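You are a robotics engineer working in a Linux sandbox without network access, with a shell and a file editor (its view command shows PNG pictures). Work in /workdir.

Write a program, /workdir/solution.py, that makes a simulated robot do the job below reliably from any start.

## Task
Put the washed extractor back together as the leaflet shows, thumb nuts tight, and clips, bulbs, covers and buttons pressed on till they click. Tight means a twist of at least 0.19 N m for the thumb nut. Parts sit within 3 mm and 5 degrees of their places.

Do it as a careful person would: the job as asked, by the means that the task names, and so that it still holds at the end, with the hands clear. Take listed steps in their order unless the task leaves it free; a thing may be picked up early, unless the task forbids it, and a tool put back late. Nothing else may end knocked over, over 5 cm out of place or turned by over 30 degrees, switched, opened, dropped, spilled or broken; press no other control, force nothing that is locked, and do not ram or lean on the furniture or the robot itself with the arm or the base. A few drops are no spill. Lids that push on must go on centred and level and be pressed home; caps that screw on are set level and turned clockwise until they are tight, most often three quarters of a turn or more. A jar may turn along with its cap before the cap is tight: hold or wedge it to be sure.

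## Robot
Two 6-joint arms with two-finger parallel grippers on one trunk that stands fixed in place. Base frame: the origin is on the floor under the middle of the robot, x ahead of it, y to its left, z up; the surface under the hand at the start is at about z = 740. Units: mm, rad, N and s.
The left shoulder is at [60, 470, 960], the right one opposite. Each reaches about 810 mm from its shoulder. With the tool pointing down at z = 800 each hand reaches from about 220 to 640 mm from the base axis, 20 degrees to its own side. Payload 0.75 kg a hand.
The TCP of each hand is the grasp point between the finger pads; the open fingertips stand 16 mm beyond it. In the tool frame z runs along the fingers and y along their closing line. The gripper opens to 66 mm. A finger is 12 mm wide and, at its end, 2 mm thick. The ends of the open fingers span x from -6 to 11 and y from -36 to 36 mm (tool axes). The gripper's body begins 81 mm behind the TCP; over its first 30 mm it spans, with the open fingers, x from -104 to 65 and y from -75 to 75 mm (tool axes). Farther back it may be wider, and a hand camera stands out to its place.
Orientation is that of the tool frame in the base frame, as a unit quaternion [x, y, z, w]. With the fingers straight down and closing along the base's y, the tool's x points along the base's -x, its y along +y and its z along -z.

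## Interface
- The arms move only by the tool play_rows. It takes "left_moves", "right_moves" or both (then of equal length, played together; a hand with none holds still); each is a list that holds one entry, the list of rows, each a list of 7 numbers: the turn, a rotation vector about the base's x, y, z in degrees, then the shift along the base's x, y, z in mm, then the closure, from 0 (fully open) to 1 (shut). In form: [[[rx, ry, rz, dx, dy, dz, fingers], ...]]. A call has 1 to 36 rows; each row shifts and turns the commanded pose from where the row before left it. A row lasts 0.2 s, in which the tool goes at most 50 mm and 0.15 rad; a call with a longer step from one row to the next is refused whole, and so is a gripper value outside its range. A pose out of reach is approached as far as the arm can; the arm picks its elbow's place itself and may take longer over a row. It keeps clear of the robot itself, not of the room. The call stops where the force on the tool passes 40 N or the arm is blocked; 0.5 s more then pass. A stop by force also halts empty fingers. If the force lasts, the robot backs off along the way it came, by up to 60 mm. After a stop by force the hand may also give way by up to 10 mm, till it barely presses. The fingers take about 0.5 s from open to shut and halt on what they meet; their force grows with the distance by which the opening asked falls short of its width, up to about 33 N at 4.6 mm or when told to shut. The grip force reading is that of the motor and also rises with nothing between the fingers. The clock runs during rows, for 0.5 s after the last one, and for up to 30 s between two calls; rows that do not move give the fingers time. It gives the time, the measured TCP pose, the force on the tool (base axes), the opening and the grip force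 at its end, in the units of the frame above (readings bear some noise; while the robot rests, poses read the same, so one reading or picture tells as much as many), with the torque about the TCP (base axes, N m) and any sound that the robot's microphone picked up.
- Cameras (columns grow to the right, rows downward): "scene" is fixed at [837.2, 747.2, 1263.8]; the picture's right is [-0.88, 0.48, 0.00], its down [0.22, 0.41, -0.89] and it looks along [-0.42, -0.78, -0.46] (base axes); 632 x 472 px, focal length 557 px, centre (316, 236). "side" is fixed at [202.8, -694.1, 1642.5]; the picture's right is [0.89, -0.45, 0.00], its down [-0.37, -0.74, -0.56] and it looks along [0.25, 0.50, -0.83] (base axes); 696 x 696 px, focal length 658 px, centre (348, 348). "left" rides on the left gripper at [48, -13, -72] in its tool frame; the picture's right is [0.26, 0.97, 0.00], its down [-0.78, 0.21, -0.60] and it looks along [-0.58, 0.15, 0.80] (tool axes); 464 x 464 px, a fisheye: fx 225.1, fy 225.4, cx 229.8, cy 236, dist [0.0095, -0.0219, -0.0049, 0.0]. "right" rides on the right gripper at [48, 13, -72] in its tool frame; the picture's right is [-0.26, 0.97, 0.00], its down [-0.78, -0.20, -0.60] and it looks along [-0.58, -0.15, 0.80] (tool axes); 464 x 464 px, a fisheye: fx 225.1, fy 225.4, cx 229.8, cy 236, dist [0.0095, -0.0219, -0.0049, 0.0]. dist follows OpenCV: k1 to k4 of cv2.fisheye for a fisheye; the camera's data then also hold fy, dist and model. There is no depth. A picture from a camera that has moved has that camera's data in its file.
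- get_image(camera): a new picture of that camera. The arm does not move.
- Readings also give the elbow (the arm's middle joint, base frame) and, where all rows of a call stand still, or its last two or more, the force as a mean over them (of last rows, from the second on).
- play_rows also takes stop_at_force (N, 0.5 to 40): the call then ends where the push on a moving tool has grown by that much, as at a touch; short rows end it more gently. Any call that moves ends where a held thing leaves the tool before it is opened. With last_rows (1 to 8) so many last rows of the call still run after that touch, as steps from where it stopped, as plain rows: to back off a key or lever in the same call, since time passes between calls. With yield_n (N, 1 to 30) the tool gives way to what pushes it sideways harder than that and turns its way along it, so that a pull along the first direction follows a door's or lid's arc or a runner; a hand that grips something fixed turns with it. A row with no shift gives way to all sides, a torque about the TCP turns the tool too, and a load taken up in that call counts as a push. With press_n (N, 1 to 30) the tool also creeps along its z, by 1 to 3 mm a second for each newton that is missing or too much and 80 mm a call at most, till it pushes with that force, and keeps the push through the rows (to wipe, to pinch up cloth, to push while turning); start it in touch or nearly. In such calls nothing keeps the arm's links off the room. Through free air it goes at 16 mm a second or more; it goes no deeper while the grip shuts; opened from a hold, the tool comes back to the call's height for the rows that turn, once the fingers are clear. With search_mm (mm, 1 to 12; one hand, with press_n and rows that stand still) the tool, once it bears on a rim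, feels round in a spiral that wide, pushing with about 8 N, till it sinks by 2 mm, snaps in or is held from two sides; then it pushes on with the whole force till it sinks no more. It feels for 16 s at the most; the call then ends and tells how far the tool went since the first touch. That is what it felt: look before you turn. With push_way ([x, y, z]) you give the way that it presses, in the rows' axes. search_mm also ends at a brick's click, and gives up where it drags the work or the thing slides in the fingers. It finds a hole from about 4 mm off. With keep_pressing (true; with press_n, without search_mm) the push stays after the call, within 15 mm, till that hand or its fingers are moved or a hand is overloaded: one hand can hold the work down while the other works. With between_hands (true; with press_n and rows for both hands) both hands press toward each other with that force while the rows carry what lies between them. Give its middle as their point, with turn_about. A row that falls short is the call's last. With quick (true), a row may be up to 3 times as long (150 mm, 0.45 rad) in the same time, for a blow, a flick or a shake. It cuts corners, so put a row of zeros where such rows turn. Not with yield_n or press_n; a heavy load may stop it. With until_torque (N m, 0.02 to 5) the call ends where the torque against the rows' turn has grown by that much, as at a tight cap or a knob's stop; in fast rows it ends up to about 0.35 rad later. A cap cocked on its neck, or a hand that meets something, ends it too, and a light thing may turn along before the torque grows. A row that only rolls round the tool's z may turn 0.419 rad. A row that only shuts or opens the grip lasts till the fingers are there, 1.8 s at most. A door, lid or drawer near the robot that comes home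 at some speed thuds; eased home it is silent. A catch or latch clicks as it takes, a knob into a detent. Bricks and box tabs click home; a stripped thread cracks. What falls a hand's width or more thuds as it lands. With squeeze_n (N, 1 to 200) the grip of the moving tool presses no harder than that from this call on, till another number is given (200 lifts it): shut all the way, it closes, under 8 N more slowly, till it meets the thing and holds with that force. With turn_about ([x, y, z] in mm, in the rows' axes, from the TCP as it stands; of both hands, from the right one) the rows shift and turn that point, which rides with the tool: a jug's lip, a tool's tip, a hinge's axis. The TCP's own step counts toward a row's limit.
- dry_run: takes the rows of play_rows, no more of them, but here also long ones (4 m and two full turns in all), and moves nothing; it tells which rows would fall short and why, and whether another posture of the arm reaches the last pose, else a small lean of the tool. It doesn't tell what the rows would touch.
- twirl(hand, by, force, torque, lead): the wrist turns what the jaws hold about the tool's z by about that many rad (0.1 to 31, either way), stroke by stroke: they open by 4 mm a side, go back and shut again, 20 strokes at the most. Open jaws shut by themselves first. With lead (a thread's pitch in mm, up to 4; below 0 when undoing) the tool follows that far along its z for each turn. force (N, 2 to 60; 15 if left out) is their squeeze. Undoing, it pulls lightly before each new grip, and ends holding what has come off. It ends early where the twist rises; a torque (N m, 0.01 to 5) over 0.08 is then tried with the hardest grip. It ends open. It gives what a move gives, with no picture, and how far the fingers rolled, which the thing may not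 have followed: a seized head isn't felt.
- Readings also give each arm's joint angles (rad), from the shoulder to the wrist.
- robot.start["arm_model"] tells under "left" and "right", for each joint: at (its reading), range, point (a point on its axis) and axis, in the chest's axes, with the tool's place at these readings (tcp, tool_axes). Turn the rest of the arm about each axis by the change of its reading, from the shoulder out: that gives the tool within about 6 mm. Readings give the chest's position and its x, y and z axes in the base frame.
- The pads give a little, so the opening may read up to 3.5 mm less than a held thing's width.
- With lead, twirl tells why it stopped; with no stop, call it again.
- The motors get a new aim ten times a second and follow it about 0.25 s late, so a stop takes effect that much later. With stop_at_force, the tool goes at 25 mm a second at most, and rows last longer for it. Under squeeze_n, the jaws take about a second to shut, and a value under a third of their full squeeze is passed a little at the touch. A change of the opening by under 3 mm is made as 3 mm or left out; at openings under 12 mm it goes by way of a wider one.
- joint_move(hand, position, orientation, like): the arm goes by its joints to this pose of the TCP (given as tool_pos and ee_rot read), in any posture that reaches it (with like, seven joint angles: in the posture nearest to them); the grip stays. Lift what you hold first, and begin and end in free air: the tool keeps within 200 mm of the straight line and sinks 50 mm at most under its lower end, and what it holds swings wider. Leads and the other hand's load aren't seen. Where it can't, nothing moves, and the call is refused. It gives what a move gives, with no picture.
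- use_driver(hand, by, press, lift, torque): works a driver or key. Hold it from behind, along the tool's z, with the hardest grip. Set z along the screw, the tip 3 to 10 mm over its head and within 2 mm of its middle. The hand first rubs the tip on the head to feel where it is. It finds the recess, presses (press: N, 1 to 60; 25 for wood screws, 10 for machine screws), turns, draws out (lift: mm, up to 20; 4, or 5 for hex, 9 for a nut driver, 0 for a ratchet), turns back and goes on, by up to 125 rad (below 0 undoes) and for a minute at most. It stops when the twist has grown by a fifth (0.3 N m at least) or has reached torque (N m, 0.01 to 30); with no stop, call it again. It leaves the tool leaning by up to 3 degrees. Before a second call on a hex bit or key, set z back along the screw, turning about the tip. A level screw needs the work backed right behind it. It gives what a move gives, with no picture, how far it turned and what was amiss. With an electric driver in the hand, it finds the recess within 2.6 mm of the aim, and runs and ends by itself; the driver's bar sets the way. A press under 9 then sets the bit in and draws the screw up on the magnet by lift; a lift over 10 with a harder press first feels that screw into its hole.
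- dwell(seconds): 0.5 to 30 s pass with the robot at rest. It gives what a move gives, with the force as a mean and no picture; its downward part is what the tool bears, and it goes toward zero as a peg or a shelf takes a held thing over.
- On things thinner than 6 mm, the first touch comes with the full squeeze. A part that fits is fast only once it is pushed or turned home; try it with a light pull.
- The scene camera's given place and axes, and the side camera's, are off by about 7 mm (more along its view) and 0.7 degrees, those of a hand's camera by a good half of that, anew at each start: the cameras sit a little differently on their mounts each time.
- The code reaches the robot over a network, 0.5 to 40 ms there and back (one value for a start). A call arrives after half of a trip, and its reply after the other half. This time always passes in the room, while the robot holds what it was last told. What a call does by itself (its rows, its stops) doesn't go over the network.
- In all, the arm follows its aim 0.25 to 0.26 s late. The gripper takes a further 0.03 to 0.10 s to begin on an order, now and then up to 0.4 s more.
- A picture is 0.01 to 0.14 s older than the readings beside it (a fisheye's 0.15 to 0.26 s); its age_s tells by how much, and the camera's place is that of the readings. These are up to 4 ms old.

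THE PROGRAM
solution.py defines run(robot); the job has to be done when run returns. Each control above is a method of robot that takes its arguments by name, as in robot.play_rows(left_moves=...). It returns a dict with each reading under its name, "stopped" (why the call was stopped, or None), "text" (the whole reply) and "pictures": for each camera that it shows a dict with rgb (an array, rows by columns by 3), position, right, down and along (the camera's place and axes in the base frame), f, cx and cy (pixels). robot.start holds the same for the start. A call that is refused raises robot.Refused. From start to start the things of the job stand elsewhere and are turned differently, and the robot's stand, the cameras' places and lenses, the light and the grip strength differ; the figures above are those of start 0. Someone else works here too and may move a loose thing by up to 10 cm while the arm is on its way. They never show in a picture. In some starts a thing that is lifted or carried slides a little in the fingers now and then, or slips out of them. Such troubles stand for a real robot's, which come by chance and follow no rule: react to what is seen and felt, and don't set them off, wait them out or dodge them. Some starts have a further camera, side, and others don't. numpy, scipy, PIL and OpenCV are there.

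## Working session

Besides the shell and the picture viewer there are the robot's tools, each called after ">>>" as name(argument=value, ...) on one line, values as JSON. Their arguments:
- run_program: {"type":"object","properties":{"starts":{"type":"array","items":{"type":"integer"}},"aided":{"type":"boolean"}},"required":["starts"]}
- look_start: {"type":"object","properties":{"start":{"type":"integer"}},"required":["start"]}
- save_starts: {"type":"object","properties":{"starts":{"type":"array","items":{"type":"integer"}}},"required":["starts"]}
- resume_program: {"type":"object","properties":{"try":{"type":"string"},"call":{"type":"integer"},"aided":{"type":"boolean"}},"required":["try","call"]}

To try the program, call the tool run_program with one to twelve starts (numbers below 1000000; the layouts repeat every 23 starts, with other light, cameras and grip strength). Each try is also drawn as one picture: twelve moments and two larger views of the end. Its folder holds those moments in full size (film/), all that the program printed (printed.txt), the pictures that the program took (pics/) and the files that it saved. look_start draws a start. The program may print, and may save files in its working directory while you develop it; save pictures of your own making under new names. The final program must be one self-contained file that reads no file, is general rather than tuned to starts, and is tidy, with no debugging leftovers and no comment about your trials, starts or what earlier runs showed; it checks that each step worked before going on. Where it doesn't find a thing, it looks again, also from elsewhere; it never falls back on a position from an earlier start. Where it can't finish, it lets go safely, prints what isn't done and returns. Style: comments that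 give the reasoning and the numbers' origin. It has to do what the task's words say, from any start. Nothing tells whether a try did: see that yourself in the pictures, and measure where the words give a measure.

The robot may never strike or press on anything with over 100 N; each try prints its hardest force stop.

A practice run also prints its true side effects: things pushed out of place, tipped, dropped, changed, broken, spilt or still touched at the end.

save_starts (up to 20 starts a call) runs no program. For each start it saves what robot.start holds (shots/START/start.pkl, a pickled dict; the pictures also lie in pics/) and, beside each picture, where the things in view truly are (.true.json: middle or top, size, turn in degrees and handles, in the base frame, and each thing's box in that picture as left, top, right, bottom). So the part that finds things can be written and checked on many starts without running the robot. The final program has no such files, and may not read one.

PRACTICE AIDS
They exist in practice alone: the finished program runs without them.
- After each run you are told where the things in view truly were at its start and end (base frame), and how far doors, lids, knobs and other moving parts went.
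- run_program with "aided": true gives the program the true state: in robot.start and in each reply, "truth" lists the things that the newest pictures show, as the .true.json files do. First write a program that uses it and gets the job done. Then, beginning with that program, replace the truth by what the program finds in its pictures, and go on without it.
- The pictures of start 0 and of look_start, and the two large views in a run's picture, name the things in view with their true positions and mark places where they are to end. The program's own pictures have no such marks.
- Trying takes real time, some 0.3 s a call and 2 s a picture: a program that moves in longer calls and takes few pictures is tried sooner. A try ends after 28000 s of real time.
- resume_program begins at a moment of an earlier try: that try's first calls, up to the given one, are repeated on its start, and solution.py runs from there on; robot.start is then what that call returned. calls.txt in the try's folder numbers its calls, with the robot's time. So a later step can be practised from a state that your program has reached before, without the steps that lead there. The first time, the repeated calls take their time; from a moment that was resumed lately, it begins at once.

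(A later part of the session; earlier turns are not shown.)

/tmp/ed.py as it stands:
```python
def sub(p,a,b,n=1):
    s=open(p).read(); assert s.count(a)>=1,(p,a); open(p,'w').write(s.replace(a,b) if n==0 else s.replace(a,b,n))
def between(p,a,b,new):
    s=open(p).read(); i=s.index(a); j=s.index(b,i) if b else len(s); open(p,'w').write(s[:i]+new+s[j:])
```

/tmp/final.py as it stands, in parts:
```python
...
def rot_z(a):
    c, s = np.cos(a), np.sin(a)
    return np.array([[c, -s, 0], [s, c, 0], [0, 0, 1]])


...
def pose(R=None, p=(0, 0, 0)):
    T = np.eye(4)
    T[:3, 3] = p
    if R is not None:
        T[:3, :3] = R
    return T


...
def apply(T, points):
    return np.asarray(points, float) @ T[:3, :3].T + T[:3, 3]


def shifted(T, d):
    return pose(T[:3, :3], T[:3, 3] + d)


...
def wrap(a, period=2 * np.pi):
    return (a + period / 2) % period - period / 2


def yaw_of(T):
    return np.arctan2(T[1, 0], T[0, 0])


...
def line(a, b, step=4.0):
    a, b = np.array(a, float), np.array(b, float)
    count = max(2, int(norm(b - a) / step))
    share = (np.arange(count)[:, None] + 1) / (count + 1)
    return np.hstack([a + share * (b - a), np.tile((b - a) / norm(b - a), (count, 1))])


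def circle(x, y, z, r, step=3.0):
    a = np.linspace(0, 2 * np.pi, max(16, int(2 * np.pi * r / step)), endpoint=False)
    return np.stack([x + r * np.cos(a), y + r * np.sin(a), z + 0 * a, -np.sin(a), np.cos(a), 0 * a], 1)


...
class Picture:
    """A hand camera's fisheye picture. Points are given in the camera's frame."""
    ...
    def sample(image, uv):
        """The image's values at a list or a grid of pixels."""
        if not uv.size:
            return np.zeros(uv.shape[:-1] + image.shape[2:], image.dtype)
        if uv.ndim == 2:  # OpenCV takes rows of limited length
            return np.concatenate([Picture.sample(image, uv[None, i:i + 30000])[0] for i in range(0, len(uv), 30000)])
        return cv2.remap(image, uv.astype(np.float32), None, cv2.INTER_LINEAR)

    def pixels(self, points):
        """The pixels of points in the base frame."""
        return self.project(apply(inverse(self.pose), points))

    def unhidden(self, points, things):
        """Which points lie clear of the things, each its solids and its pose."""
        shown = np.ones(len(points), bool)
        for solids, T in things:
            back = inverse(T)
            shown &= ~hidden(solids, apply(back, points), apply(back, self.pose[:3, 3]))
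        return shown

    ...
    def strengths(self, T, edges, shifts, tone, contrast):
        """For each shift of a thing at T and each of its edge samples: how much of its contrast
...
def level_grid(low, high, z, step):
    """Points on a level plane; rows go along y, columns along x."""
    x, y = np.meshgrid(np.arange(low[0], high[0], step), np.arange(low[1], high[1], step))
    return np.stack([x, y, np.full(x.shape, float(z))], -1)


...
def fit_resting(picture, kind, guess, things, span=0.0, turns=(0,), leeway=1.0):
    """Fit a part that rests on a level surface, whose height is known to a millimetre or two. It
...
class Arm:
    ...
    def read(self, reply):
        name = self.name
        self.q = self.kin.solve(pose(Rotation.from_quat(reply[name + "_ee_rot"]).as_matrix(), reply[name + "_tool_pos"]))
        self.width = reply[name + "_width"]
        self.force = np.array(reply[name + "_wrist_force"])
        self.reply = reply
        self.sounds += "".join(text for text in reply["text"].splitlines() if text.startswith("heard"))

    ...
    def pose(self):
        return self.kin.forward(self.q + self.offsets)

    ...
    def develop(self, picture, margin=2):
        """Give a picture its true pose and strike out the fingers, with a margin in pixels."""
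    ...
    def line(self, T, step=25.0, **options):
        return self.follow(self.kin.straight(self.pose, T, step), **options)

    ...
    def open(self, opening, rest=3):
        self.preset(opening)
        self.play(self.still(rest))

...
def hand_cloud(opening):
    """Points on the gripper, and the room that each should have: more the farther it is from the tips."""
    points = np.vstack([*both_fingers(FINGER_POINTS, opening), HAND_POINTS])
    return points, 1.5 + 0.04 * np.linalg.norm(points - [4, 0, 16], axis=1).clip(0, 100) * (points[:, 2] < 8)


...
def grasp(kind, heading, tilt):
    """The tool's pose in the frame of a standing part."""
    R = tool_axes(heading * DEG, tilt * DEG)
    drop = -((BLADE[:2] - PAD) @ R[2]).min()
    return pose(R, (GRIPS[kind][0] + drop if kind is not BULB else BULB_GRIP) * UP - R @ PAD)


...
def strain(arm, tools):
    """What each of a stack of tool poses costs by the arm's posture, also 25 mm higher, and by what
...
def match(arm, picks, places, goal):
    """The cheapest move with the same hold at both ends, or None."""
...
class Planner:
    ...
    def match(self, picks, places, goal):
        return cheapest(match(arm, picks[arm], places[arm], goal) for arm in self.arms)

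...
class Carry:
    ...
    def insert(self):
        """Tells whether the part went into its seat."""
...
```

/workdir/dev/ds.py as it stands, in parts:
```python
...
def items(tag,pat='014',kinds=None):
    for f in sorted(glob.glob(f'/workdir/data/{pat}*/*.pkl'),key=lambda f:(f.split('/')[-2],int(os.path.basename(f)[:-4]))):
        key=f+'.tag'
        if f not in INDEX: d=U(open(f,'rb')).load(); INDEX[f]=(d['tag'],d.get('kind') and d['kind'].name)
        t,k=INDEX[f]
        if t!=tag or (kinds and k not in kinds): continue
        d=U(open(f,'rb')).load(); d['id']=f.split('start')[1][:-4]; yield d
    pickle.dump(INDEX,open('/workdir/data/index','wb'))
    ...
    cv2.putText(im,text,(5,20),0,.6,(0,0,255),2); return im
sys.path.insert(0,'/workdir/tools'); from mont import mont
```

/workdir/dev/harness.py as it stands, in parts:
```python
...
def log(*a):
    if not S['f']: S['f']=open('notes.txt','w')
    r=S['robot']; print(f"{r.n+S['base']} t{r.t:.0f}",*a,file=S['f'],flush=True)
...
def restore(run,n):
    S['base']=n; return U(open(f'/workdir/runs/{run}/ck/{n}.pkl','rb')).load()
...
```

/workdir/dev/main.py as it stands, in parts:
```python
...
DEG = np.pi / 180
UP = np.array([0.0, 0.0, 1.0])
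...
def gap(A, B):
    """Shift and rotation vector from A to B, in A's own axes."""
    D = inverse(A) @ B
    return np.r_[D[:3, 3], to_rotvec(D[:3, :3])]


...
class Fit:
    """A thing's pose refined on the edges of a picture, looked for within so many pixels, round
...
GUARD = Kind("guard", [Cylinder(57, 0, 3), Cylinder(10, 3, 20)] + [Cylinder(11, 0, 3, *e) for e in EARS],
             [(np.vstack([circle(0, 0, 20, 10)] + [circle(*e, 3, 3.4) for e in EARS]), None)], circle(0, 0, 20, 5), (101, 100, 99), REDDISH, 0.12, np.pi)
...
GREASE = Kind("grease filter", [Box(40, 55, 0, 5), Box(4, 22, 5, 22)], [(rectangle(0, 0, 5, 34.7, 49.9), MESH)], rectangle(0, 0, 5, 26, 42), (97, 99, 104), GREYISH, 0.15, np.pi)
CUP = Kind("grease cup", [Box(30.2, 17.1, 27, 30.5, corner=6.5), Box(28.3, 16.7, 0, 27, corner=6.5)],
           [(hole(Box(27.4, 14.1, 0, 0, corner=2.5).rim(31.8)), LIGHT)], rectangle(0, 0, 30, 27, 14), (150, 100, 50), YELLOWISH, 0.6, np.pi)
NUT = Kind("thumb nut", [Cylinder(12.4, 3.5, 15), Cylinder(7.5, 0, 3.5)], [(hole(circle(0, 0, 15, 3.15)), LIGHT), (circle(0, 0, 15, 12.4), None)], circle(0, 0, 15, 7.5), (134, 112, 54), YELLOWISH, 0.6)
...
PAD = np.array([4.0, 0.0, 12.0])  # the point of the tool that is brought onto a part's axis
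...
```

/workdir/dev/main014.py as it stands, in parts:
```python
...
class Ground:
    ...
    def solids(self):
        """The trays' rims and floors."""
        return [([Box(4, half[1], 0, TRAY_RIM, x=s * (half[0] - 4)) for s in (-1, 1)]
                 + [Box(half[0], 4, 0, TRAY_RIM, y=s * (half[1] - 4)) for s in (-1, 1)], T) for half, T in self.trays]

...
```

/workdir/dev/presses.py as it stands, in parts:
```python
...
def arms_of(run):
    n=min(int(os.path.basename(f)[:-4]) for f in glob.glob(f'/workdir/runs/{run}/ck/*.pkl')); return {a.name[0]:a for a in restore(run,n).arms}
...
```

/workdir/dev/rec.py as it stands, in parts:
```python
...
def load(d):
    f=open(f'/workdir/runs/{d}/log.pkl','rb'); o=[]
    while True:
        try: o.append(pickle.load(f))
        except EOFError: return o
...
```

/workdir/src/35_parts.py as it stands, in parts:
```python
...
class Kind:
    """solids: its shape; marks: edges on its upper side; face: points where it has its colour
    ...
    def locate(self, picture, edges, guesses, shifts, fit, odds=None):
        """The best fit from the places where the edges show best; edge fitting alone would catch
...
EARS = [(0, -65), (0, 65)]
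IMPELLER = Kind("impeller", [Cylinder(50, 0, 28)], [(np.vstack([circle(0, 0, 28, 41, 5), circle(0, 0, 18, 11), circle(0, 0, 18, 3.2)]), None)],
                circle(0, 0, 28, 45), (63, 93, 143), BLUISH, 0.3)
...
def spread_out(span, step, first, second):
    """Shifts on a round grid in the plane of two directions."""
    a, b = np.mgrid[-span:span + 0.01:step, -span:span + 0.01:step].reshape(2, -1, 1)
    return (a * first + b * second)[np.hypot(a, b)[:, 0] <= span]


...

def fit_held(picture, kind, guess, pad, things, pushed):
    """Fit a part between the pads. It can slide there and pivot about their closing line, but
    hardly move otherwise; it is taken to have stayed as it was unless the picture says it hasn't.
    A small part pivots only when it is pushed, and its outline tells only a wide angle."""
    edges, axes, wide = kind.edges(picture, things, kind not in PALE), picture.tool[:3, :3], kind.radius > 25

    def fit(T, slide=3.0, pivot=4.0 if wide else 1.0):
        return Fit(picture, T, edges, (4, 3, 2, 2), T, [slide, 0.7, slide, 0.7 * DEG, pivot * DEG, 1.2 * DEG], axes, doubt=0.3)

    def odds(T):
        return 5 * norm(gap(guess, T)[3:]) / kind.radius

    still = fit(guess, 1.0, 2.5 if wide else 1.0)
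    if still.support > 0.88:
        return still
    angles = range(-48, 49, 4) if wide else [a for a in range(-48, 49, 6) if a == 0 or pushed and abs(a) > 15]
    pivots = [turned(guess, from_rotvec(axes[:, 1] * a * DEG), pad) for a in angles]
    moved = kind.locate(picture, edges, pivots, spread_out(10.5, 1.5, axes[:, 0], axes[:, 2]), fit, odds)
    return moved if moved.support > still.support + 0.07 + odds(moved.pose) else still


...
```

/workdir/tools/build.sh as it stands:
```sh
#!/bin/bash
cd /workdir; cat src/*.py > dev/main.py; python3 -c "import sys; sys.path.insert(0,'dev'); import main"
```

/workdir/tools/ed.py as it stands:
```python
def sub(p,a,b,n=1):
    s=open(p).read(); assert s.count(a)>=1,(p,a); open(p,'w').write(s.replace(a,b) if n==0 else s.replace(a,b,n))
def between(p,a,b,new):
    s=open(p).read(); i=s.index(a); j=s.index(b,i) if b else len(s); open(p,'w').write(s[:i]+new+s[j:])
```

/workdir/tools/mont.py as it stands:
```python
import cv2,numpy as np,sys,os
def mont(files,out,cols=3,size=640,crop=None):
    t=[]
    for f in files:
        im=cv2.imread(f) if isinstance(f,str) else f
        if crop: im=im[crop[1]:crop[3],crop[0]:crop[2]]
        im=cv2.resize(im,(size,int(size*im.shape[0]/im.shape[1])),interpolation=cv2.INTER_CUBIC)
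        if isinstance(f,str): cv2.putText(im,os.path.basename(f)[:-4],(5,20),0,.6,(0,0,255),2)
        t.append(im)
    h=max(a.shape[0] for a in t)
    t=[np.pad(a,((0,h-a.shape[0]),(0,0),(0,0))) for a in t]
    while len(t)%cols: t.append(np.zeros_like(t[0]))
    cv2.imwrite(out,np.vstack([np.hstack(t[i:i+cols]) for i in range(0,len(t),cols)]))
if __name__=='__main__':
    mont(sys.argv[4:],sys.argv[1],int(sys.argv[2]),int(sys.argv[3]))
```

```bash
cd /workdir && o=runs/017_start73/o; python3 tools/mont.py v/m1.png 3 560 $o/0556_find.jpg $o/0565_sight.jpg $o/0571_sight.jpg $o/0578_sight.jpg $o/0584_sight.jpg $o/0588_inspect.jpg; cat /tmp/tr.py; python3 - <<'E'
import sys; sys.path.insert(0,'/workdir/dev')
from rec import load
L=load('017_start73'); last=None
for i in range(545,590):
    for t in L[i][2].get('truth') or []:
        if 'guard' in t['name']:
            k=(t['centre'],t['yaw'],t.get('tilt'))
            if k!=last: print(i,k); last=k
print([t for t in L[570][2].get('truth') or L[571][2].get('truth') if 'extractor' in t['name']][0]['yaw'])
E
```

```text
import sys; sys.path.insert(0,'/workdir/dev')
from presses import *
run=sys.argv[1]; L=calls(run); x,y,rad=map(float,sys.argv[4:7]); last={}
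for i,(n,kw,r) in enumerate(L):
    if int(sys.argv[2])<=i<=int(sys.argv[3]):
        for t in r.get('truth') or []:
            if np.hypot(t['centre'][0]-x,t['centre'][1]-y)<rad:
                k=(t['name'],tuple(t['centre']),t.get('tilt'))
                if k not in last: last[k]=i; print(i,k)
545 ([380.0, -366.0, 754.0], -92.0, 0)
561 ([380.0, -365.0, 754.0], -92.0, 0)
562 ([379.0, -365.0, 779.0], -92.0, 0)
563 ([493.0, 12.0, 848.0], 96.0, 1)
564 ([493.0, 12.0, 847.0], 96.0, 1)
566 ([493.0, 13.0, 823.0], 98.0, 2)
567 ([493.0, 14.0, 823.0], 98.0, 1)
568 ([492.0, 13.0, 823.0], 98.0, 2)
569 ([495.0, 17.0, 831.0], 98.0, 1)
572 ([492.0, 15.0, 822.0], 99.0, 1)
573 ([492.0, 15.0, 818.0], 99.0, 1)
574 ([494.0, 14.0, 818.0], 99.0, 1)
575 ([494.0, 15.0, 816.0], 99.0, 1)
576 ([495.0, 17.0, 814.0], 100.0, 3)
577 ([495.0, 17.0, 814.0], 100.0, 4)
579 ([491.0, 17.0, 810.0], 100.0, 7)
581 ([492.0, 17.0, 810.0], 100.0, 7)
582 ([490.0, 12.0, 802.0], 104.0, 0)
-90.0
```

View /workdir/v/m1.png

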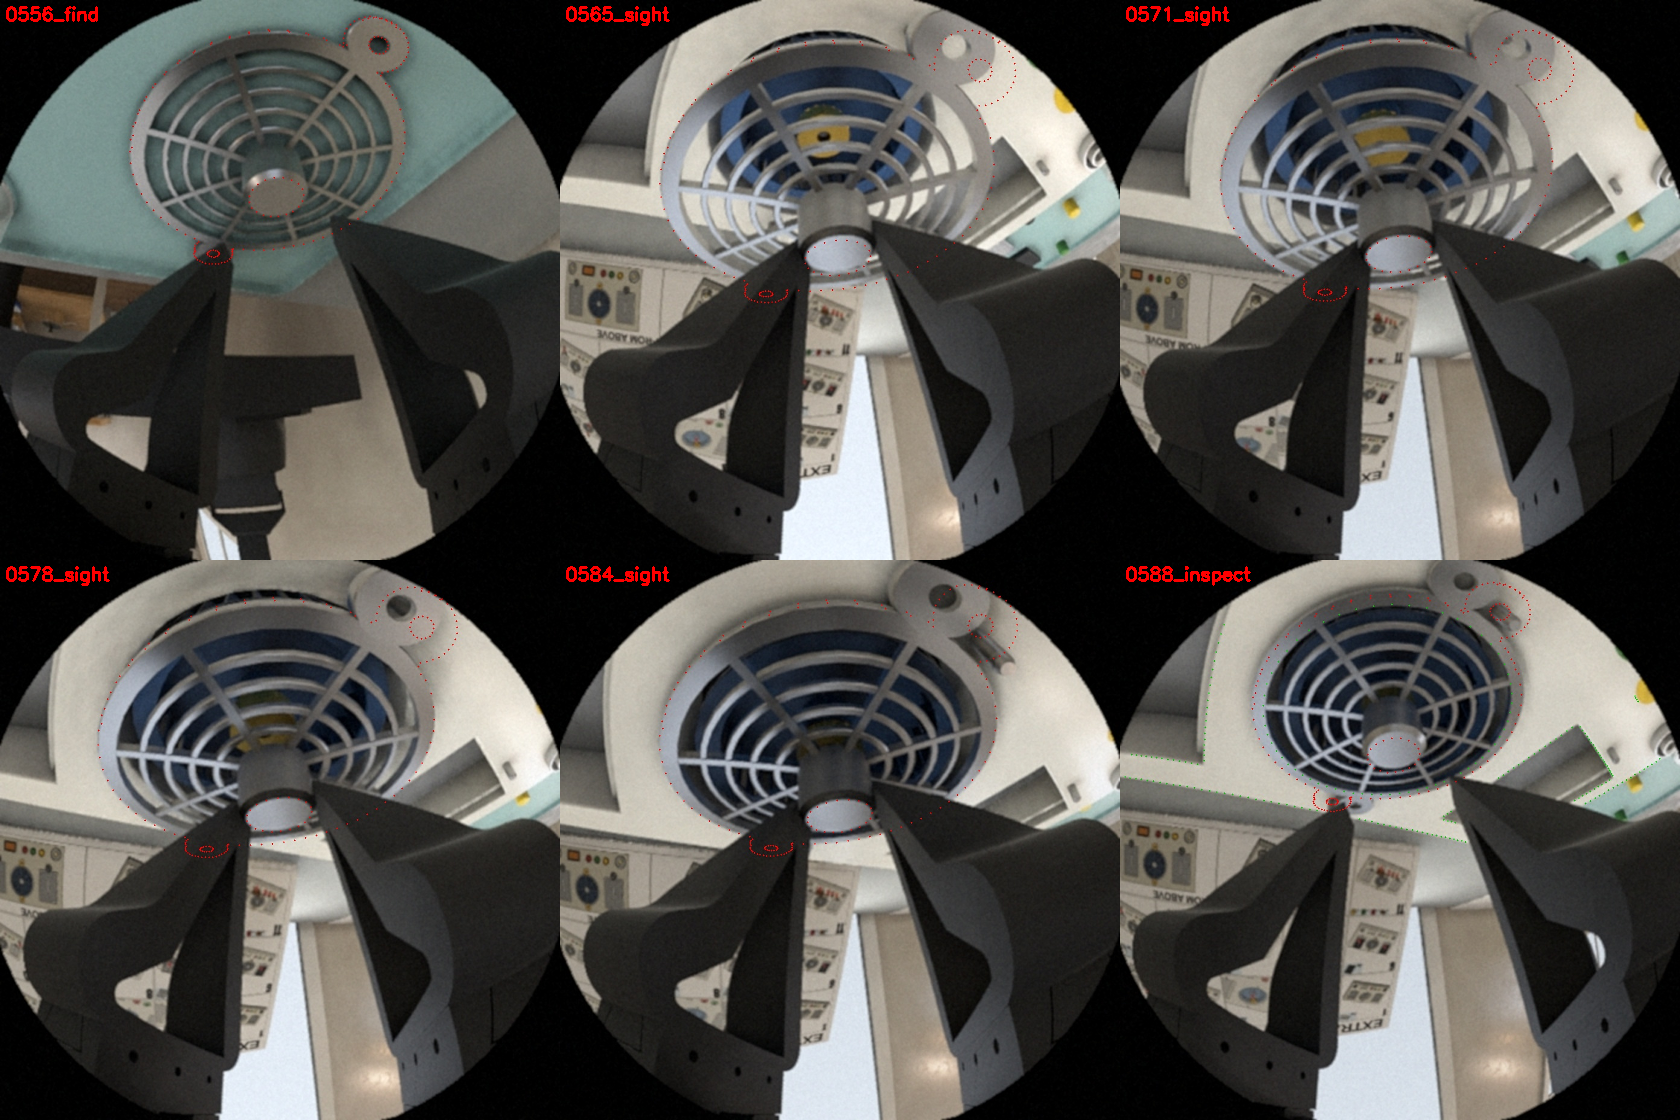

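```bash
cd /workdir && cat dev/piv.py dev/presses.py | head -90; ls runs/017_start73/ck | sort -n | tr '\n' ' '
```

```text
import sys; sys.path.insert(0,'/workdir/dev')
from presses import *
import collections,re
D=collections.defaultdict(list)
for d in sorted(glob.glob(f'/workdir/runs/{sys.argv[1]}_*')):
    k=0; run=os.path.basename(d); L=calls(run); A=arms_of(run); tot=np.zeros(6)
    def inhand(i,s,name):
        a=A[s]; a.read(L[i][2] if L[i][0]!='get_image' else L[i-1][2]); T=a.pose
        tr=[t for t in L[i][2].get('truth') or [] if name in t['name'] and norm(np.array(t['centre'])-apply(T,PAD))<32]
        return (T[:3,:3].T@(np.array(tr[0]['centre'])-apply(T,PAD)),tr[0].get('tilt')) if tr else None
    for l in open(d+'/notes.txt'):
        if ' grip ' in l: k=0; g=int(l.split()[0]); tot=np.zeros(6)
        if ' offered ' in l: k=9
        m=re.match(r'(\d+) t\d+ (.) sight (.*) held=(\S+) slid=\[(.*?)\]',l)
        if m and k<2:
            k+=1; v=np.array([float(x) for x in m[5].split()]); tot=tot+v; name=m[3].split()[-1 if 'button' in l or 'cup' in l or 'cover' in l or 'nut' in l else 0]
            a,b=inhand(g,m[2],name),inhand(int(m[1]),m[2],name)
            if a and b: D[name].append((tot,d.split('start')[1]+':'+m[1],float(m[4]),b[0]-a[0],b[1],v))
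for k,v in D.items():
    print(k,len(v),'true z shift pct',np.percentile([a[3][2] for a in v],[2,50,98]).round(1))
    for a,n,s,t,tilt,own in v:
        if abs(own[4])>3.5 or norm(own[:3])>3.5 or abs(t[2])>4: print('    ',n,'fit',fmt(a[[0,2,4]]),'sup',s,'true',fmt(t),tilt)
import sys; sys.path.insert(0,'/workdir/dev')
from harness import *
from rec import load
def calls(run):
    f=open(f'/workdir/runs/{run}/log.pkl','rb'); o=[]
    while True:
        try: n,kw,r,_=pickle.load(f); r.pop('pictures',None) if n!='start' else 0; o.append((n,kw,r))
        except EOFError: return o
def arms_of(run):
    n=min(int(os.path.basename(f)[:-4]) for f in glob.glob(f'/workdir/runs/{run}/ck/*.pkl')); return {a.name[0]:a for a in restore(run,n).arms}
if __name__=='__main__':
  rows=[]
  for run in sorted(glob.glob(f'/workdir/runs/{sys.argv[1]}_*')):
    run=os.path.basename(run); L=calls(run); A=arms_of(run); first=None
    for l in open(f'/workdir/runs/{run}/notes.txt'):
        if ' pressed ' in l:
            n=int(l.split()[0]); a=A[l.split()[2]]; by=int(l.split('by=')[1].split()[0])
            if first is None: first=n-1
            a.read(L[first][2]); T0=a.pose; q0=a.q; F0=a.force; a.read(L[n][2]); T1=a.pose
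            R=rot_z(a.kin.bearing(T0[:3,3])); d=R.T@(apply(T1,PAD)-apply(T0,PAD)); load=a.kin.jacobian(q0+a.offsets,apply(T0,PAD))[:3].T@(-by*UP)/STIFFNESS
            rows.append((round(abs(tilt_of(T0))),f"{run[9:]} {n} t{tilt_of(T0):.0f} r{norm((T0[:3,3]-a.kin.shoulder)[:2]):.0f} q5={q0[4]/DEG:.0f} by{by} d={fmt(d)} F0={fmt(R.T@F0)} F={fmt(R.T@a.force)} dq={fmt((a.q-q0)[[1,2,4]]/DEG)} cmd={fmt(load[[1,2,4]]/DEG)}"))
        elif 'relaxed' in l: first=None
  rows.sort(key=lambda r:-r[0]); print('\n'.join(r[1] for r in rows[:int(sys.argv[2])])); print('\n'.join(r[1] for r in rows[-40::8]))
94.pkl 198.pkl 549.pkl 588.pkl 1128.pkl 1198.pkl 1255.pkl 1312.pkl 1528.pkl 1583.pkl 1618.pkl 1645.pkl 1671.pkl 1701.pkl 
```

```bash
cd /workdir && cat > dev/guards.py <<'E'
import sys; sys.path.insert(0,'/workdir/dev')
from presses import *
import re
out=[]
for d in sorted(glob.glob('/workdir/runs/01[67]_*')):
    run=os.path.basename(d); want={}
    for l in open(d+'/notes.txt'):
        m=re.match(r'(\d+) t\d+ (.) (sight|inspect|find) guard',l)
        if m and len(want)<12: want[int(m[1])]=(m[2],m[3])
    A=arms_of(run); f=open(d+'/log.pkl','rb'); i=0; prev=None
    while i<=max(want):
        n,kw,r,_=pickle.load(f)
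        if i in want:
            a=A[want[i][0]]; a.read(prev); p=a.develop(Picture(r['pictures'][a.name])); g=[t for t in r['truth'] if 'guard' in t['name']]; b=[t for t in r['truth'] if 'extractor' in t['name']]
            if g: out.append((run,i,want[i][1],p,g[0],b[0] if b else None))
        if n!='get_image': prev=r
        i+=1
pickle.dump(out,open('/workdir/data/guards.pkl','wb')); print(len(out))
E
python3 dev/guards.py; cat > /tmp/g1.py <<'E'
import sys; sys.path.insert(0,'/workdir/dev')
from harness import *
G=pickle.load(open('/workdir/data/guards.pkl','rb')); ims=[]
for run,i,tag,p,g,b in [x for x in G if x[2]=='find'][1:60:14][:3]:
    T=pose(rot_z(g['yaw']*DEG),np.array(g['centre'])-10*UP); T=fit_resting(p,GUARD,T,[],6,(-3,0,3)).pose
    grid=level_grid((-80,-80),(80,80),3,0.3); im=p.sample(p.raw,p.pixels(apply(T,grid)))[...,::-1].copy()
    for r in (10,20,30,40,50): cv2.circle(im,(267,267),int(r/.3),(0,0,255),1)
    ims.append(im)
cv2.imwrite('/workdir/v/m1.png',np.hstack(ims))
E
python3 /tmp/g1.py
```

```text
226
```

View /workdir/v/m1.png

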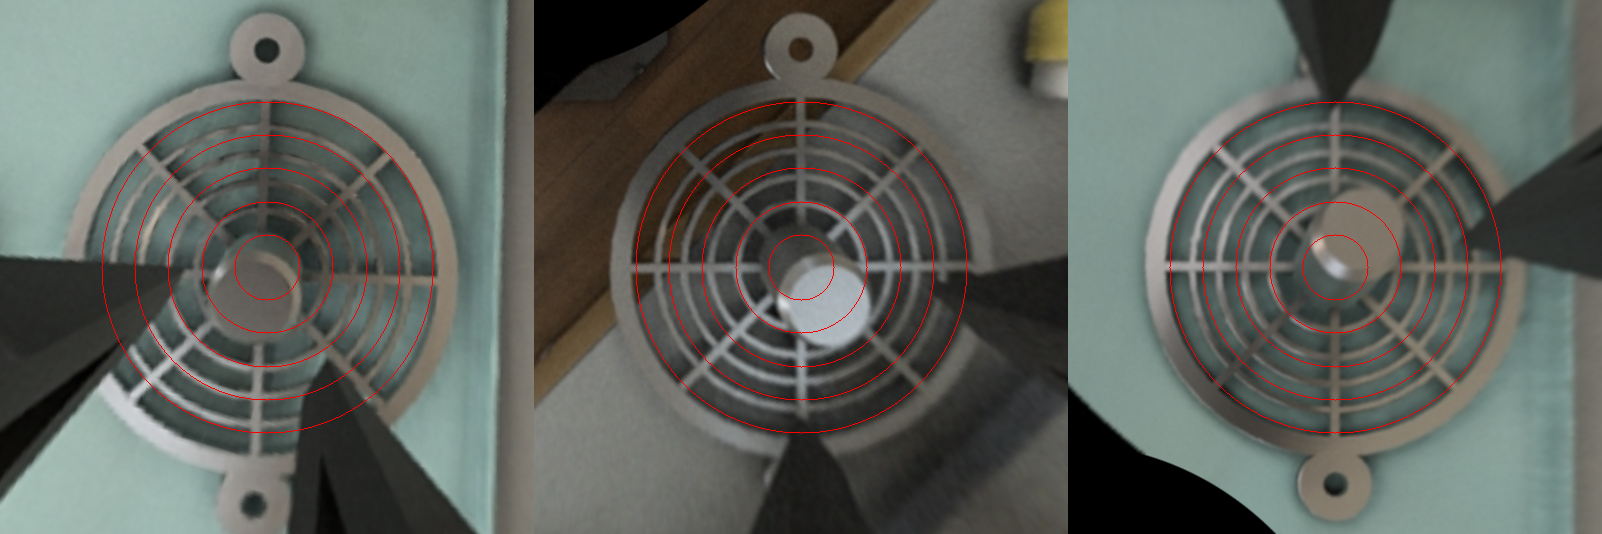

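```bash
cd /workdir && cat > /tmp/e3.py <<'E'
import sys; sys.path.insert(0,'/workdir/tools')
from ed import *
P='src/35_parts.py'
sub(P,'''IMPELLER = Kind(''','''EARS_AND_SPOKES = np.vstack([circle(*ear, 3, radius, 1.5) for ear in EARS for radius in (3.4, 11)]
                            + [line(rot_z(a) @ (20, side, 3), rot_z(a) @ (50, side, 3), 3) for a in np.arange(8) * 45 * DEG for side in (-1.3, 1.3)])
IMPELLER = Kind(''')
sub(P,'''def fit_held(''','''def guard_spin(picture, T, things):
    """By how much the guard is turned about its axis against T. Its rim doesn't tell, and the
    pads let it spin on its round knob."""
    def score(spin):
        S = T @ pose(rot_z(spin))
        edges = EARS_AND_SPOKES[picture.unhidden(apply(S, EARS_AND_SPOKES[:, :3]), [(GUARD.solids[1:2], T), *things])]
        strength, free = picture.strengths(S, edges, spread_out(1, 1, *T[:3, :2].T), None, 0)
        return (free * (strength - 0.4)).sum(1).max()

    return max(np.arange(-60, 60, 0.5) * DEG, key=lambda spin: score(spin) - 10 * abs(spin))


def fit_held(''')
E
python3 /tmp/e3.py; bash tools/build.sh; cat > /tmp/g2.py <<'E'
import sys; sys.path.insert(0,'/workdir/dev')
from harness import *
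import collections
G=pickle.load(open('/workdir/data/guards.pkl','rb')); rng=np.random.default_rng(0); R=collections.defaultdict(list); t0=time.time()
for run,i,tag,p,g,b in G:
    if g.get('tilt',0)>3: continue
    T=pose(rot_z(g['yaw']*DEG),np.array(g['centre'])-10*UP); a=rng.uniform(-15,15); G0=T@pose(rot_z(a*DEG))
    e=GUARD.edges(p,[],False); f=Fit(p,G0,e,(7,4,3,2),G0,[2,2,2,.02,.02,.01],doubt=.3)
    s=guard_spin(p,f.pose,[]); err=wrap(yaw_of(f.pose)+s-yaw_of(T),np.pi)/DEG; R[tag].append(err)
    if abs(err)>1.6: print(run,i,tag,round(a,1),round(err,1),round(f.support,2))
for k,v in R.items(): print(k,len(v),np.percentile(v,[0,5,50,95,100]).round(1))
print(time.time()-t0)
E
python3 /tmp/g2.py
```

```text
016_start46 339 sight -13.8 2.2 0.23
016_start46 343 sight -14.5 -6.1 0.33
016_start46 349 sight 9.4 -2.1 0.34
016_start46 357 inspect 3.2 -3.2 0.43
016_start46 1887 inspect 9.5 5.0 0.36
016_start52 439 sight -14.0 -44.7 0.25
016_start52 444 sight 6.9 46.3 0.27
016_start52 449 sight -9.7 16.8 0.32
016_start52 452 sight 10.9 3.7 0.34
016_start52 456 inspect 1.2 2.1 0.4
016_start52 1162 inspect -6.0 -4.0 0.36
016_start52 1218 inspect -2.3 -2.3 0.39
016_start52 1518 inspect 5.1 3.4 0.38
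016_start54 395 sight 14.4 -3.1 0.41
016_start55 468 find 0.8 1.7 0.38
016_start55 471 find -5.7 1.7 0.3
016_start55 483 sight 11.7 7.6 0.25
016_start55 493 sight 13.0 5.0 0.28
016_start55 497 sight -4.3 -3.4 0.32
016_start56 462 sight 3.7 3.3 0.57
016_start56 465 sight -12.5 3.7 0.42
016_start56 470 sight 10.0 3.1 0.5
016_start56 474 sight 8.6 2.3 0.49
016_start56 478 inspect -7.8 1.7 0.47
016_start58 513 sight -10.5 -2.9 0.35
016_start58 525 sight 8.9 6.5 0.45
016_start58 1316 inspect -13.4 -2.5 0.4
016_start58 1361 inspect -2.9 -2.1 0.44
016_start58 1713 inspect -12.3 3.2 0.41
016_start59 411 sight 5.2 2.9 0.48
016_start60 453 sight 7.7 1.7 0.37
016_start63 401 find 6.3 -1.8 0.44
016_start63 411 sight -11.6 43.0 0.3
016_start63 416 sight 6.9 -5.6 0.36
016_start63 421 sight 12.8 -4.6 0.34
016_start63 425 sight 14.0 -5.2 0.28
016_start63 429 inspect -14.6 -2.4 0.37
016_start63 1630 inspect -10.5 3.8 0.38
016_start66 710 sight 3.4 3.6 0.57
016_start66 714 sight -14.1 3.6 0.46
016_start66 724 sight 6.6 5.0 0.54
016_start66 733 inspect 7.7 3.5 0.49
017_start71 492 sight 9.5 42.0 0.36
017_start73 553 find 9.7 1.6 0.44
017_start73 1592 inspect -6.8 3.2 0.54
017_start74 347 find 6.1 -1.7 0.34
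017_start74 356 sight -11.2 -46.6 0.39
017_start76 339 find 14.3 2.5 0.32
017_start76 360 sight -6.9 -1.7 0.4
017_start84 519 find -10.8 -1.8 0.41
017_start84 1416 inspect 1.8 -1.7 0.54
017_start85 537 find -9.2 -3.3 0.39
017_start85 549 sight 0.7 -3.6 0.22
017_start85 557 sight 14.5 1.8 0.36
017_start85 566 inspect -14.8 4.4 0.34
017_start85 888 inspect 8.2 2.8 0.37
017_start87 342 sight -9.4 -7.7 0.24
017_start87 345 sight 5.2 6.4 0.25
017_start87 350 sight -9.1 3.4 0.29
017_start90 312 find 13.9 -2.1 0.51
017_start90 322 sight -0.0 47.5 0.36
017_start90 325 sight 7.3 36.4 0.36
017_start90 329 sight -9.7 -2.5 0.45
017_start90 334 sight -3.4 -3.3 0.41
017_start90 338 inspect -13.1 -3.4 0.42
find 52 [-3.3 -1.8 -0.1  1.6  2.5]
sight 100 [-46.6  -5.2  -0.1  17.8  47.5]
inspect 72 [-4.  -2.4 -0.3  3.4  5. ]
20.43281126022339
```

```bash
cd /workdir && cat > /tmp/e4.py <<'E'
import sys; sys.path.insert(0,'/workdir/tools')
from ed import *
P='src/35_parts.py'
between(P,'EARS_AND_SPOKES =','IMPELLER = Kind(','''SPOKES = np.vstack([line(rot_z(a) @ (20, side, 3), rot_z(a) @ (50, side, 3)) for a in np.arange(8) * 45 * DEG for side in (-1.3, 1.3)])
''')
between(P,'def guard_spin(','def fit_held(','''def guard_spin(picture, T, things):
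    """By how much the guard is turned about its axis against T; the pads let it spin on its round
    knob. From near by, its spokes help the ears to tell."""
    def edges(S):
        return GUARD.edges(picture, things, False)(S) + [(SPOKES[picture.unhidden(apply(S, SPOKES[:, :3]), [(GUARD.solids[1:2], S), *things])], None)]

    def fit(S):
        return Fit(picture, S, edges, (4, 3, 2, 2), S, [2, 2, 2, 2 * DEG, 2 * DEG, 3 * DEG], doubt=0.3)

    spins = [T @ pose(rot_z(a * DEG)) for a in range(-30, 31, 2)]
    return gap(T, GUARD.locate(picture, edges, spins, spread_out(3, 1, *T[:3, :2].T), fit, lambda S: 0.1 * abs(gap(T, S)[5])).pose)[5]


''')
sub(P,'''    still = fit(guess, 1.0, 2.5 if wide else 1.0)
''','''    if kind is GUARD:
        guess = guess @ pose(rot_z(guard_spin(picture, guess, things)))
    still = fit(guess, 1.0, 2.5 if wide else 1.0)
''')
E
python3 /tmp/e4.py; bash tools/build.sh; cat > /tmp/g2.py <<'E'
import sys; sys.path.insert(0,'/workdir/dev')
from harness import *
import collections
G=pickle.load(open('/workdir/data/guards.pkl','rb')); rng=np.random.default_rng(0); R=collections.defaultdict(list); t0=time.time(); ims=[]
for run,i,tag,p,g,b in G:
    if g.get('tilt',0)>3 or tag=='find': continue
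    T=pose(rot_z(g['yaw']*DEG),np.array(g['centre'])-10*UP); a=rng.uniform(-15,15)*(rng.random()<.7)
    e=GUARD.edges(p,[],False); f=max((Fit(p,shifted(T,s),e,(7,4,3,2),shifted(T,s),[3,3,3,.02,.02,.01],doubt=.3) for s in np.vstack([np.zeros(3),4*np.eye(3),-4*np.eye(3)])),key=lambda f:f.support)
    G0=shifted(f.pose,rng.normal(0,.7,3))@pose(rot_z(a*DEG))
    if tag=='sight': F=fit_held(p,GUARD,G0,apply(p.tool,PAD),[],False).pose
    else: F=G0@pose(rot_z(guard_spin(p,G0,[])))
    err=wrap(yaw_of(F)-yaw_of(T),np.pi)/DEG; R[tag].append(err)
    if abs(err)>1.6: print(run,i,tag,round(a,1),round(err,1),round(f.support,2))
for k,v in R.items(): print(k,len(v),np.percentile(v,[0,5,25,50,75,95,100]).round(1))
print(time.time()-t0)
E
python3 /tmp/g2.py
```

```text
016_start46 1248 inspect 5.7 2.0 0.42
016_start46 1854 inspect -5.7 3.4 0.41
016_start46 1887 inspect 2.1 1.7 0.44
016_start55 483 sight 9.7 6.4 0.3
016_start55 1851 inspect 0.0 2.0 0.41
016_start55 1884 inspect -10.8 1.8 0.42
016_start58 513 sight -0.0 4.8 0.41
016_start63 1595 inspect 0.6 2.1 0.47
016_start65 383 sight -14.9 -1.9 0.57
016_start65 1055 inspect 3.9 -2.8 0.47
017_start70 507 inspect -14.6 -1.7 0.68
017_start87 350 sight -7.8 -1.8 0.51
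017_start90 329 sight 4.6 2.4 0.42
017_start90 338 inspect 11.5 1.8 0.63
sight 100 [-1.9 -1.1 -0.4  0.1  0.6  1.   6.4]
inspect 72 [-2.8 -0.9 -0.2  0.2  0.7  1.9  3.4]
33.70064878463745
```

```bash
cd /workdir && cat > /tmp/r1.py <<'E'
import sys; sys.path.insert(0,'/workdir/dev')
from harness import *
job=restore('017_start73',1618); sc=job.scene; arm=job.arms[0]; k=arm.kin
print(k.upper,k.fore,k.hand,k.limits/DEG)
for kind in (CUP,NUT,GREASE):
  o=[]
  for tilt in (0,20,36,44,52,56,60,65,70,-35,-40):
    best=None
    for r in range(500,860,4):
        T=pose(p=(60+r,470,740))@grasp(kind,0,tilt)
        if strain(arm,T[None])[0]<np.inf: best=r
    T=pose(p=(600,470,740))@grasp(kind,0,tilt); P,w=hand_cloud(40)
    o.append(f"{tilt}:{best}/{(apply(T,P)[:,2]-740-w)[P[:,2]<-20].min():.0f}")
  print(kind.name,' '.join(o))
cup=[p for p in sc.loose if p.kind is CUP]; print([(p.pose[:3,3],yaw_of(p.pose)/DEG) for p in cup])
E
python3 /tmp/r1.py; grep -n -A12 "MOVE grease cup" runs/017_start73/notes.txt | cut -c1-150 | head -8;  grep -E "^(136[0-9]|137[0-2]|14[01][0-9]) " runs/017_start73/notes.txt | grep -v blocked | cut -c1-150 | sed -n '1,12p;$p'
```

```text
305.8605891578712 300.02101593055113 199.73404817406575 [[-175.  175.]
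 [-104.   70.]
 [   2.  178.]
 [-175.  175.]
 [-105.  126.]
 [-175.  175.]]
grease cup 0:592/56 20:664/54 36:712/46 44:728/42 52:740/29 56:None/21 60:None/14 65:None/4 70:None/-5 -35:None/42 -40:None/32
thumb nut 0:588/38 20:660/36 36:708/28 44:724/24 52:None/11 56:None/3 60:None/-4 65:None/-14 70:None/-23 -35:None/24 -40:None/14
grease filter 0:592/44 20:660/42 36:708/34 44:724/30 52:None/17 56:None/9 60:None/2 65:None/-8 70:None/-17 -35:None/30 -40:None/20
[]
835:1583 t2306 l MOVE grease cup at=[708.1 427.8 740.0] tilts=[21.1 20.9] cost=109.01 to=seat
836-1586 t2312 l find grease cup merit=0.91 moved=[-0.7 -0.2 0.7 0.0 -0.1 0.4]
837-1589 t2315 l find grease cup merit=0.86 moved=[98.6 -9.5 -0.1 -0.2 0.1 -0.0]
838-1589 t2315 - SETBACK  why=the grease cup has moved
839-1589 t2315 - SLIDE  shift=[52.9 -12.1 0.0]
840-1592 t2322 - body  sup=0.99 n=358 off=[1.3 0.3 0.5 -0.3 -0.2 -0.1]
841-1592 t2322 l inspect guard at=[1.0 -2.2 -0.9] want=0.00 sup=0.50 n=73 true=[433,22,802] y105 t0
842-1595 t2326 l grip  off=[-0.1 3.1 0.8 0.5 -0.3 0.3] missed=0.82 width=22.60 want=22
1360 t1987 l pull  force=12.00 step=0.45 off=[-0.5 0.4 0.0] turn=[-0.5 -0.5 -0.3] F=[19.3 -7.0 -1.9] w=22.60
1361 t1988 l pull  force=13.82 step=0.06 off=[-0.5 0.3 0.0] turn=[-0.6 -0.9 -0.4] F=[22.5 -11.1 -2.6] w=22.60
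1362 t1988 l pull  force=15.80 step=0.00 off=[-0.5 0.3 0.1] turn=[-0.6 -0.9 -0.4] F=[14.9 -0.3 2.6] w=22.60
1363 t1989 l pull  force=17.80 step=-0.00 off=[-0.5 0.3 0.0] turn=[-0.6 -0.9 -0.4] F=[15.3 0.7 2.2] w=22.80
1364 t1990 l pull  force=19.80 step=-0.00 off=[-0.5 0.4 0.0] turn=[-0.6 -0.9 -0.4] F=[18.9 -0.8 2.0] w=22.80
1365 t1991 l pull  force=21.80 step=0.00 off=[-0.5 0.4 0.1] turn=[-0.6 -0.9 -0.4] F=[17.7 2.7 2.5] w=22.80
1366 t1991 l pull  force=23.80 step=0.10 off=[-0.6 0.4 0.1] turn=[-0.6 -0.9 -0.4] F=[24.9 -3.1 3.7] w=22.80
1367 t1992 l pull  force=25.76 step=0.39 off=[-1.0 0.6 0.1] turn=[-0.4 -0.9 -0.6] F=[25.9 -2.3 5.2] w=22.80
1368 t1993 l pull  force=27.60 step=0.39 off=[-1.4 0.3 -0.1] turn=[-0.4 -1.0 -0.6] F=[-1.8 1.0 -2.4] w=22.60
1369 t1994 l pull  force=29.44 step=3.80 off=[-5.2 0.6 -0.3] turn=[0.3 -0.7 -1.0] F=[3.6 -3.9 5.0] w=22.60
1370 t1996 l pull  force=29.92 step=3.35 off=[-8.5 0.7 -0.2] turn=[0.3 -1.0 -1.0] F=[-1.9 -0.1 -1.7] w=22.60
1371 t1997 l pull  force=30.00 step=2.18 off=[-10.7 1.0 -0.1] turn=[0.4 -1.1 -1.2] F=[0.2 -2.3 -0.5] w=22.60
1417 t2064 r MOVE bulb at=[398.8 -270.6 752.1] tilts=[45.0 -45.0] cost=220.92 to=[380.0 -370.0 744.0]
```

```bash
cd /workdir && cat tools/ev.sh; bash tools/ev.sh 017_start85 1604 1672 | cut -c1-175; grep -h " survey " runs/017_start{73,85}/notes.txt | cut -c1-250; grep -h "search .*found=\[(" runs/017_start{73,85}/notes.txt | cut -c1-150
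```

```text
#!/bin/bash
# ev.sh RUN from to : compact notes between call numbers
awk -v a=$2 -v b=$3 '$1+0>=a && $1+0<=b && $1 ~ /^[0-9]+$/' /workdir/runs/$1/notes.txt | grep -v -e checkpoint | sed 's/stopped in row \([0-9]*\) ([a-z]* hand): it sank.*/sank/; s/ force=.*//; s/-0\.0\b/0/g; s/\.0\b//g; s/  */ /g; s/ thumb / /; s/ filter//' | cut -d' ' -f1,3- | awk '{ if ($3=="lower") {printf "%s", (l? "":$1" lower") substr($0,index($0,"at=")+3); l=1} else {if(l) print ""; l=0; print substr($0,1,200)} }'
1606 - body sup=1.00 n=348 off=[0 -0.3 0.1 0.5 0.4 0.1]
1606 l inspect red button at=[-0.1 0 -2.9] want=1.00 sup=0.87 n=75 true=
1606 l MOVE green button at=[453.8 268.5 744] tilts=[0 0] cost=15.78 to=seat
1609 l find green button merit=0.46 moved=[-12.8 -9.2 -0.2 0 0 0]
1609 - SETBACK why=the green button has moved
1609 l MOVE green button at=[444.7 281.3 743.8] tilts=[0 0] cost=15.82 to=seat
1612 l find green button merit=0.41 moved=[-0.8 -1.2 0 0 0 0]
1615 l find green button merit=0.19 moved=[0 -0.7 0 0 0 0]
1615 - SETBACK why=the green button isn't where it was
1618 - search green button found=[('green button', [444, 282, 744], 0.46)]
1618 l MOVE green button at=[444.4 281.9 743.9] tilts=[0 0] cost=16.71 to=seat
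1621 l find green button merit=0.59 moved=[-0.4 0.1 -0.4 0 0 0]
1624 l find green button merit=0.42 moved=[-0.6 -0.5 -0.3 0 0 0]
1629 l grip off=[0.8 -2.8 5.3 0.3 0.2 0.1] missed=2.51 width=17.60 want=20
1633 l sight green button held=0.25 slid=[0.9 -0.3 0.3 -0.1 -0.2 0] w=17.60
1633 - body sup=1.00 n=346 off=[-0.2 0.1 -0.3 0.5 0.3 0.1]
1636 l sight green button held=0.38 slid=[7.6 -0.6 5.9 -0.3 0.3 0] w=17.60
1636 - body sup=0.97 n=334 off=[0 0.1 -0.2 0.5 0.3 0.1]
1642 l offered at=[1 0.8 14.9] bias=[0 0 0]
1643 lower[1 0.6 9.3][0 0.3 4.8][0.2 -0.1 -0.3]
1646 l pressed by=20 at=[-4.4 -2.7 -15] F=[2.1 -3.8 10.8] w=17.40
1647 l pressed by=27 at=[-4.2 -2.3 -15.4] F=[-1.1 2.3 30.6] w=17.40
1648 l pressed by=33 at=[-4.4 -1.9 -15.5] F=[-3 4.1 35] w=17.40
1649 l relaxed at=[-4.8 -2.7 -13.8] F=[-2.5 3.3 1.2]
1653 - body sup=0.97 n=377 off=[-0.1 0.1 0 0.6 0.3 0]
1653 l inspect green button at=[-0.3 -3.1 1.2] want=1.00 sup=0.32 n=75 true=
1653 l AGAIN tilt=0.03
1656 - body sup=0.97 n=391 off=[0 0 -0.3 0.5 0.3 0]
1656 l inspect green button at=[-1.1 -2.4 -2.1] want=1.00 sup=0.27 n=75 true=
1662 l grip off=[0.7 0.2 0 0.1 0.4 0] missed=0.46 width=5.70 want=20
1664 - SETBACK why=no good grip on the green button
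1664 l MOVE green button at=[312.5 60.1 793.8] tilts=[0.2 0.2] cost=20.06 to=seat
1667 l find green button merit=0.32 moved=[-3.5 -1 0.3 0 0 0]
1667 - SETBACK why=the green button isn't where it was
1670 - search found=[]
94 t115 survey 18 [464.   8.] [('charcoal filter', [576.0, -263.0], 0.57)] ['lamp cover']
94 t111 survey 18 [507.  14.] [] ['charcoal filter']
131 t212 - search lamp cover found=[('lamp cover', [339.0, 251.0, 744.0], 0.82)]
143 t231 - search charcoal filter found=[('charcoal filter', [640.0, -259.0, 743.0], 0.93)]
1618 t2230 - search green button found=[('green button', [444.0, 282.0, 744.0], 0.46)]
```

```bash
cd /workdir && o=runs/017_start85/o; python3 tools/mont.py v/m1.png 3 500 $o/1609_find.jpg $o/1615_find.jpg $o/1624_find.jpg $o/1633_sight.jpg $o/1636_sight.jpg $o/1653_inspect.jpg; grep -n "button" runs/017_start85/notes.txt | grep -E "MOVE|SETB" | head -8 | cut -c1-140; python3 /tmp/tr.py 017_start85 1 1700 450 275 40 | grep -i -E "green|button" | head
```

```text
363:866 t1249 l MOVE green button at=[347.5 157.5 739.7] tilts=[-0.0 0.0] cost=90.55 to=[450.0 270.0 744.0]
764:1578 t2184 l MOVE red button at=[530.3 266.7 743.5] tilts=[0.1 0.0] cost=15.79 to=seat
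782:1606 t2217 l MOVE green button at=[453.8 268.5 744.0] tilts=[0.0 0.0] cost=15.78 to=seat
784:1609 t2222 - SETBACK  why=the green button has moved
785:1609 t2222 l MOVE green button at=[444.7 281.3 743.8] tilts=[-0.0 0.0] cost=15.82 to=seat
788:1615 t2226 - SETBACK  why=the green button isn't where it was
790:1618 t2230 l MOVE green button at=[444.4 281.9 743.9] tilts=[0.0 0.0] cost=16.71 to=seat
812:1664 t2283 - SETBACK  why=no good grip on the green button
```

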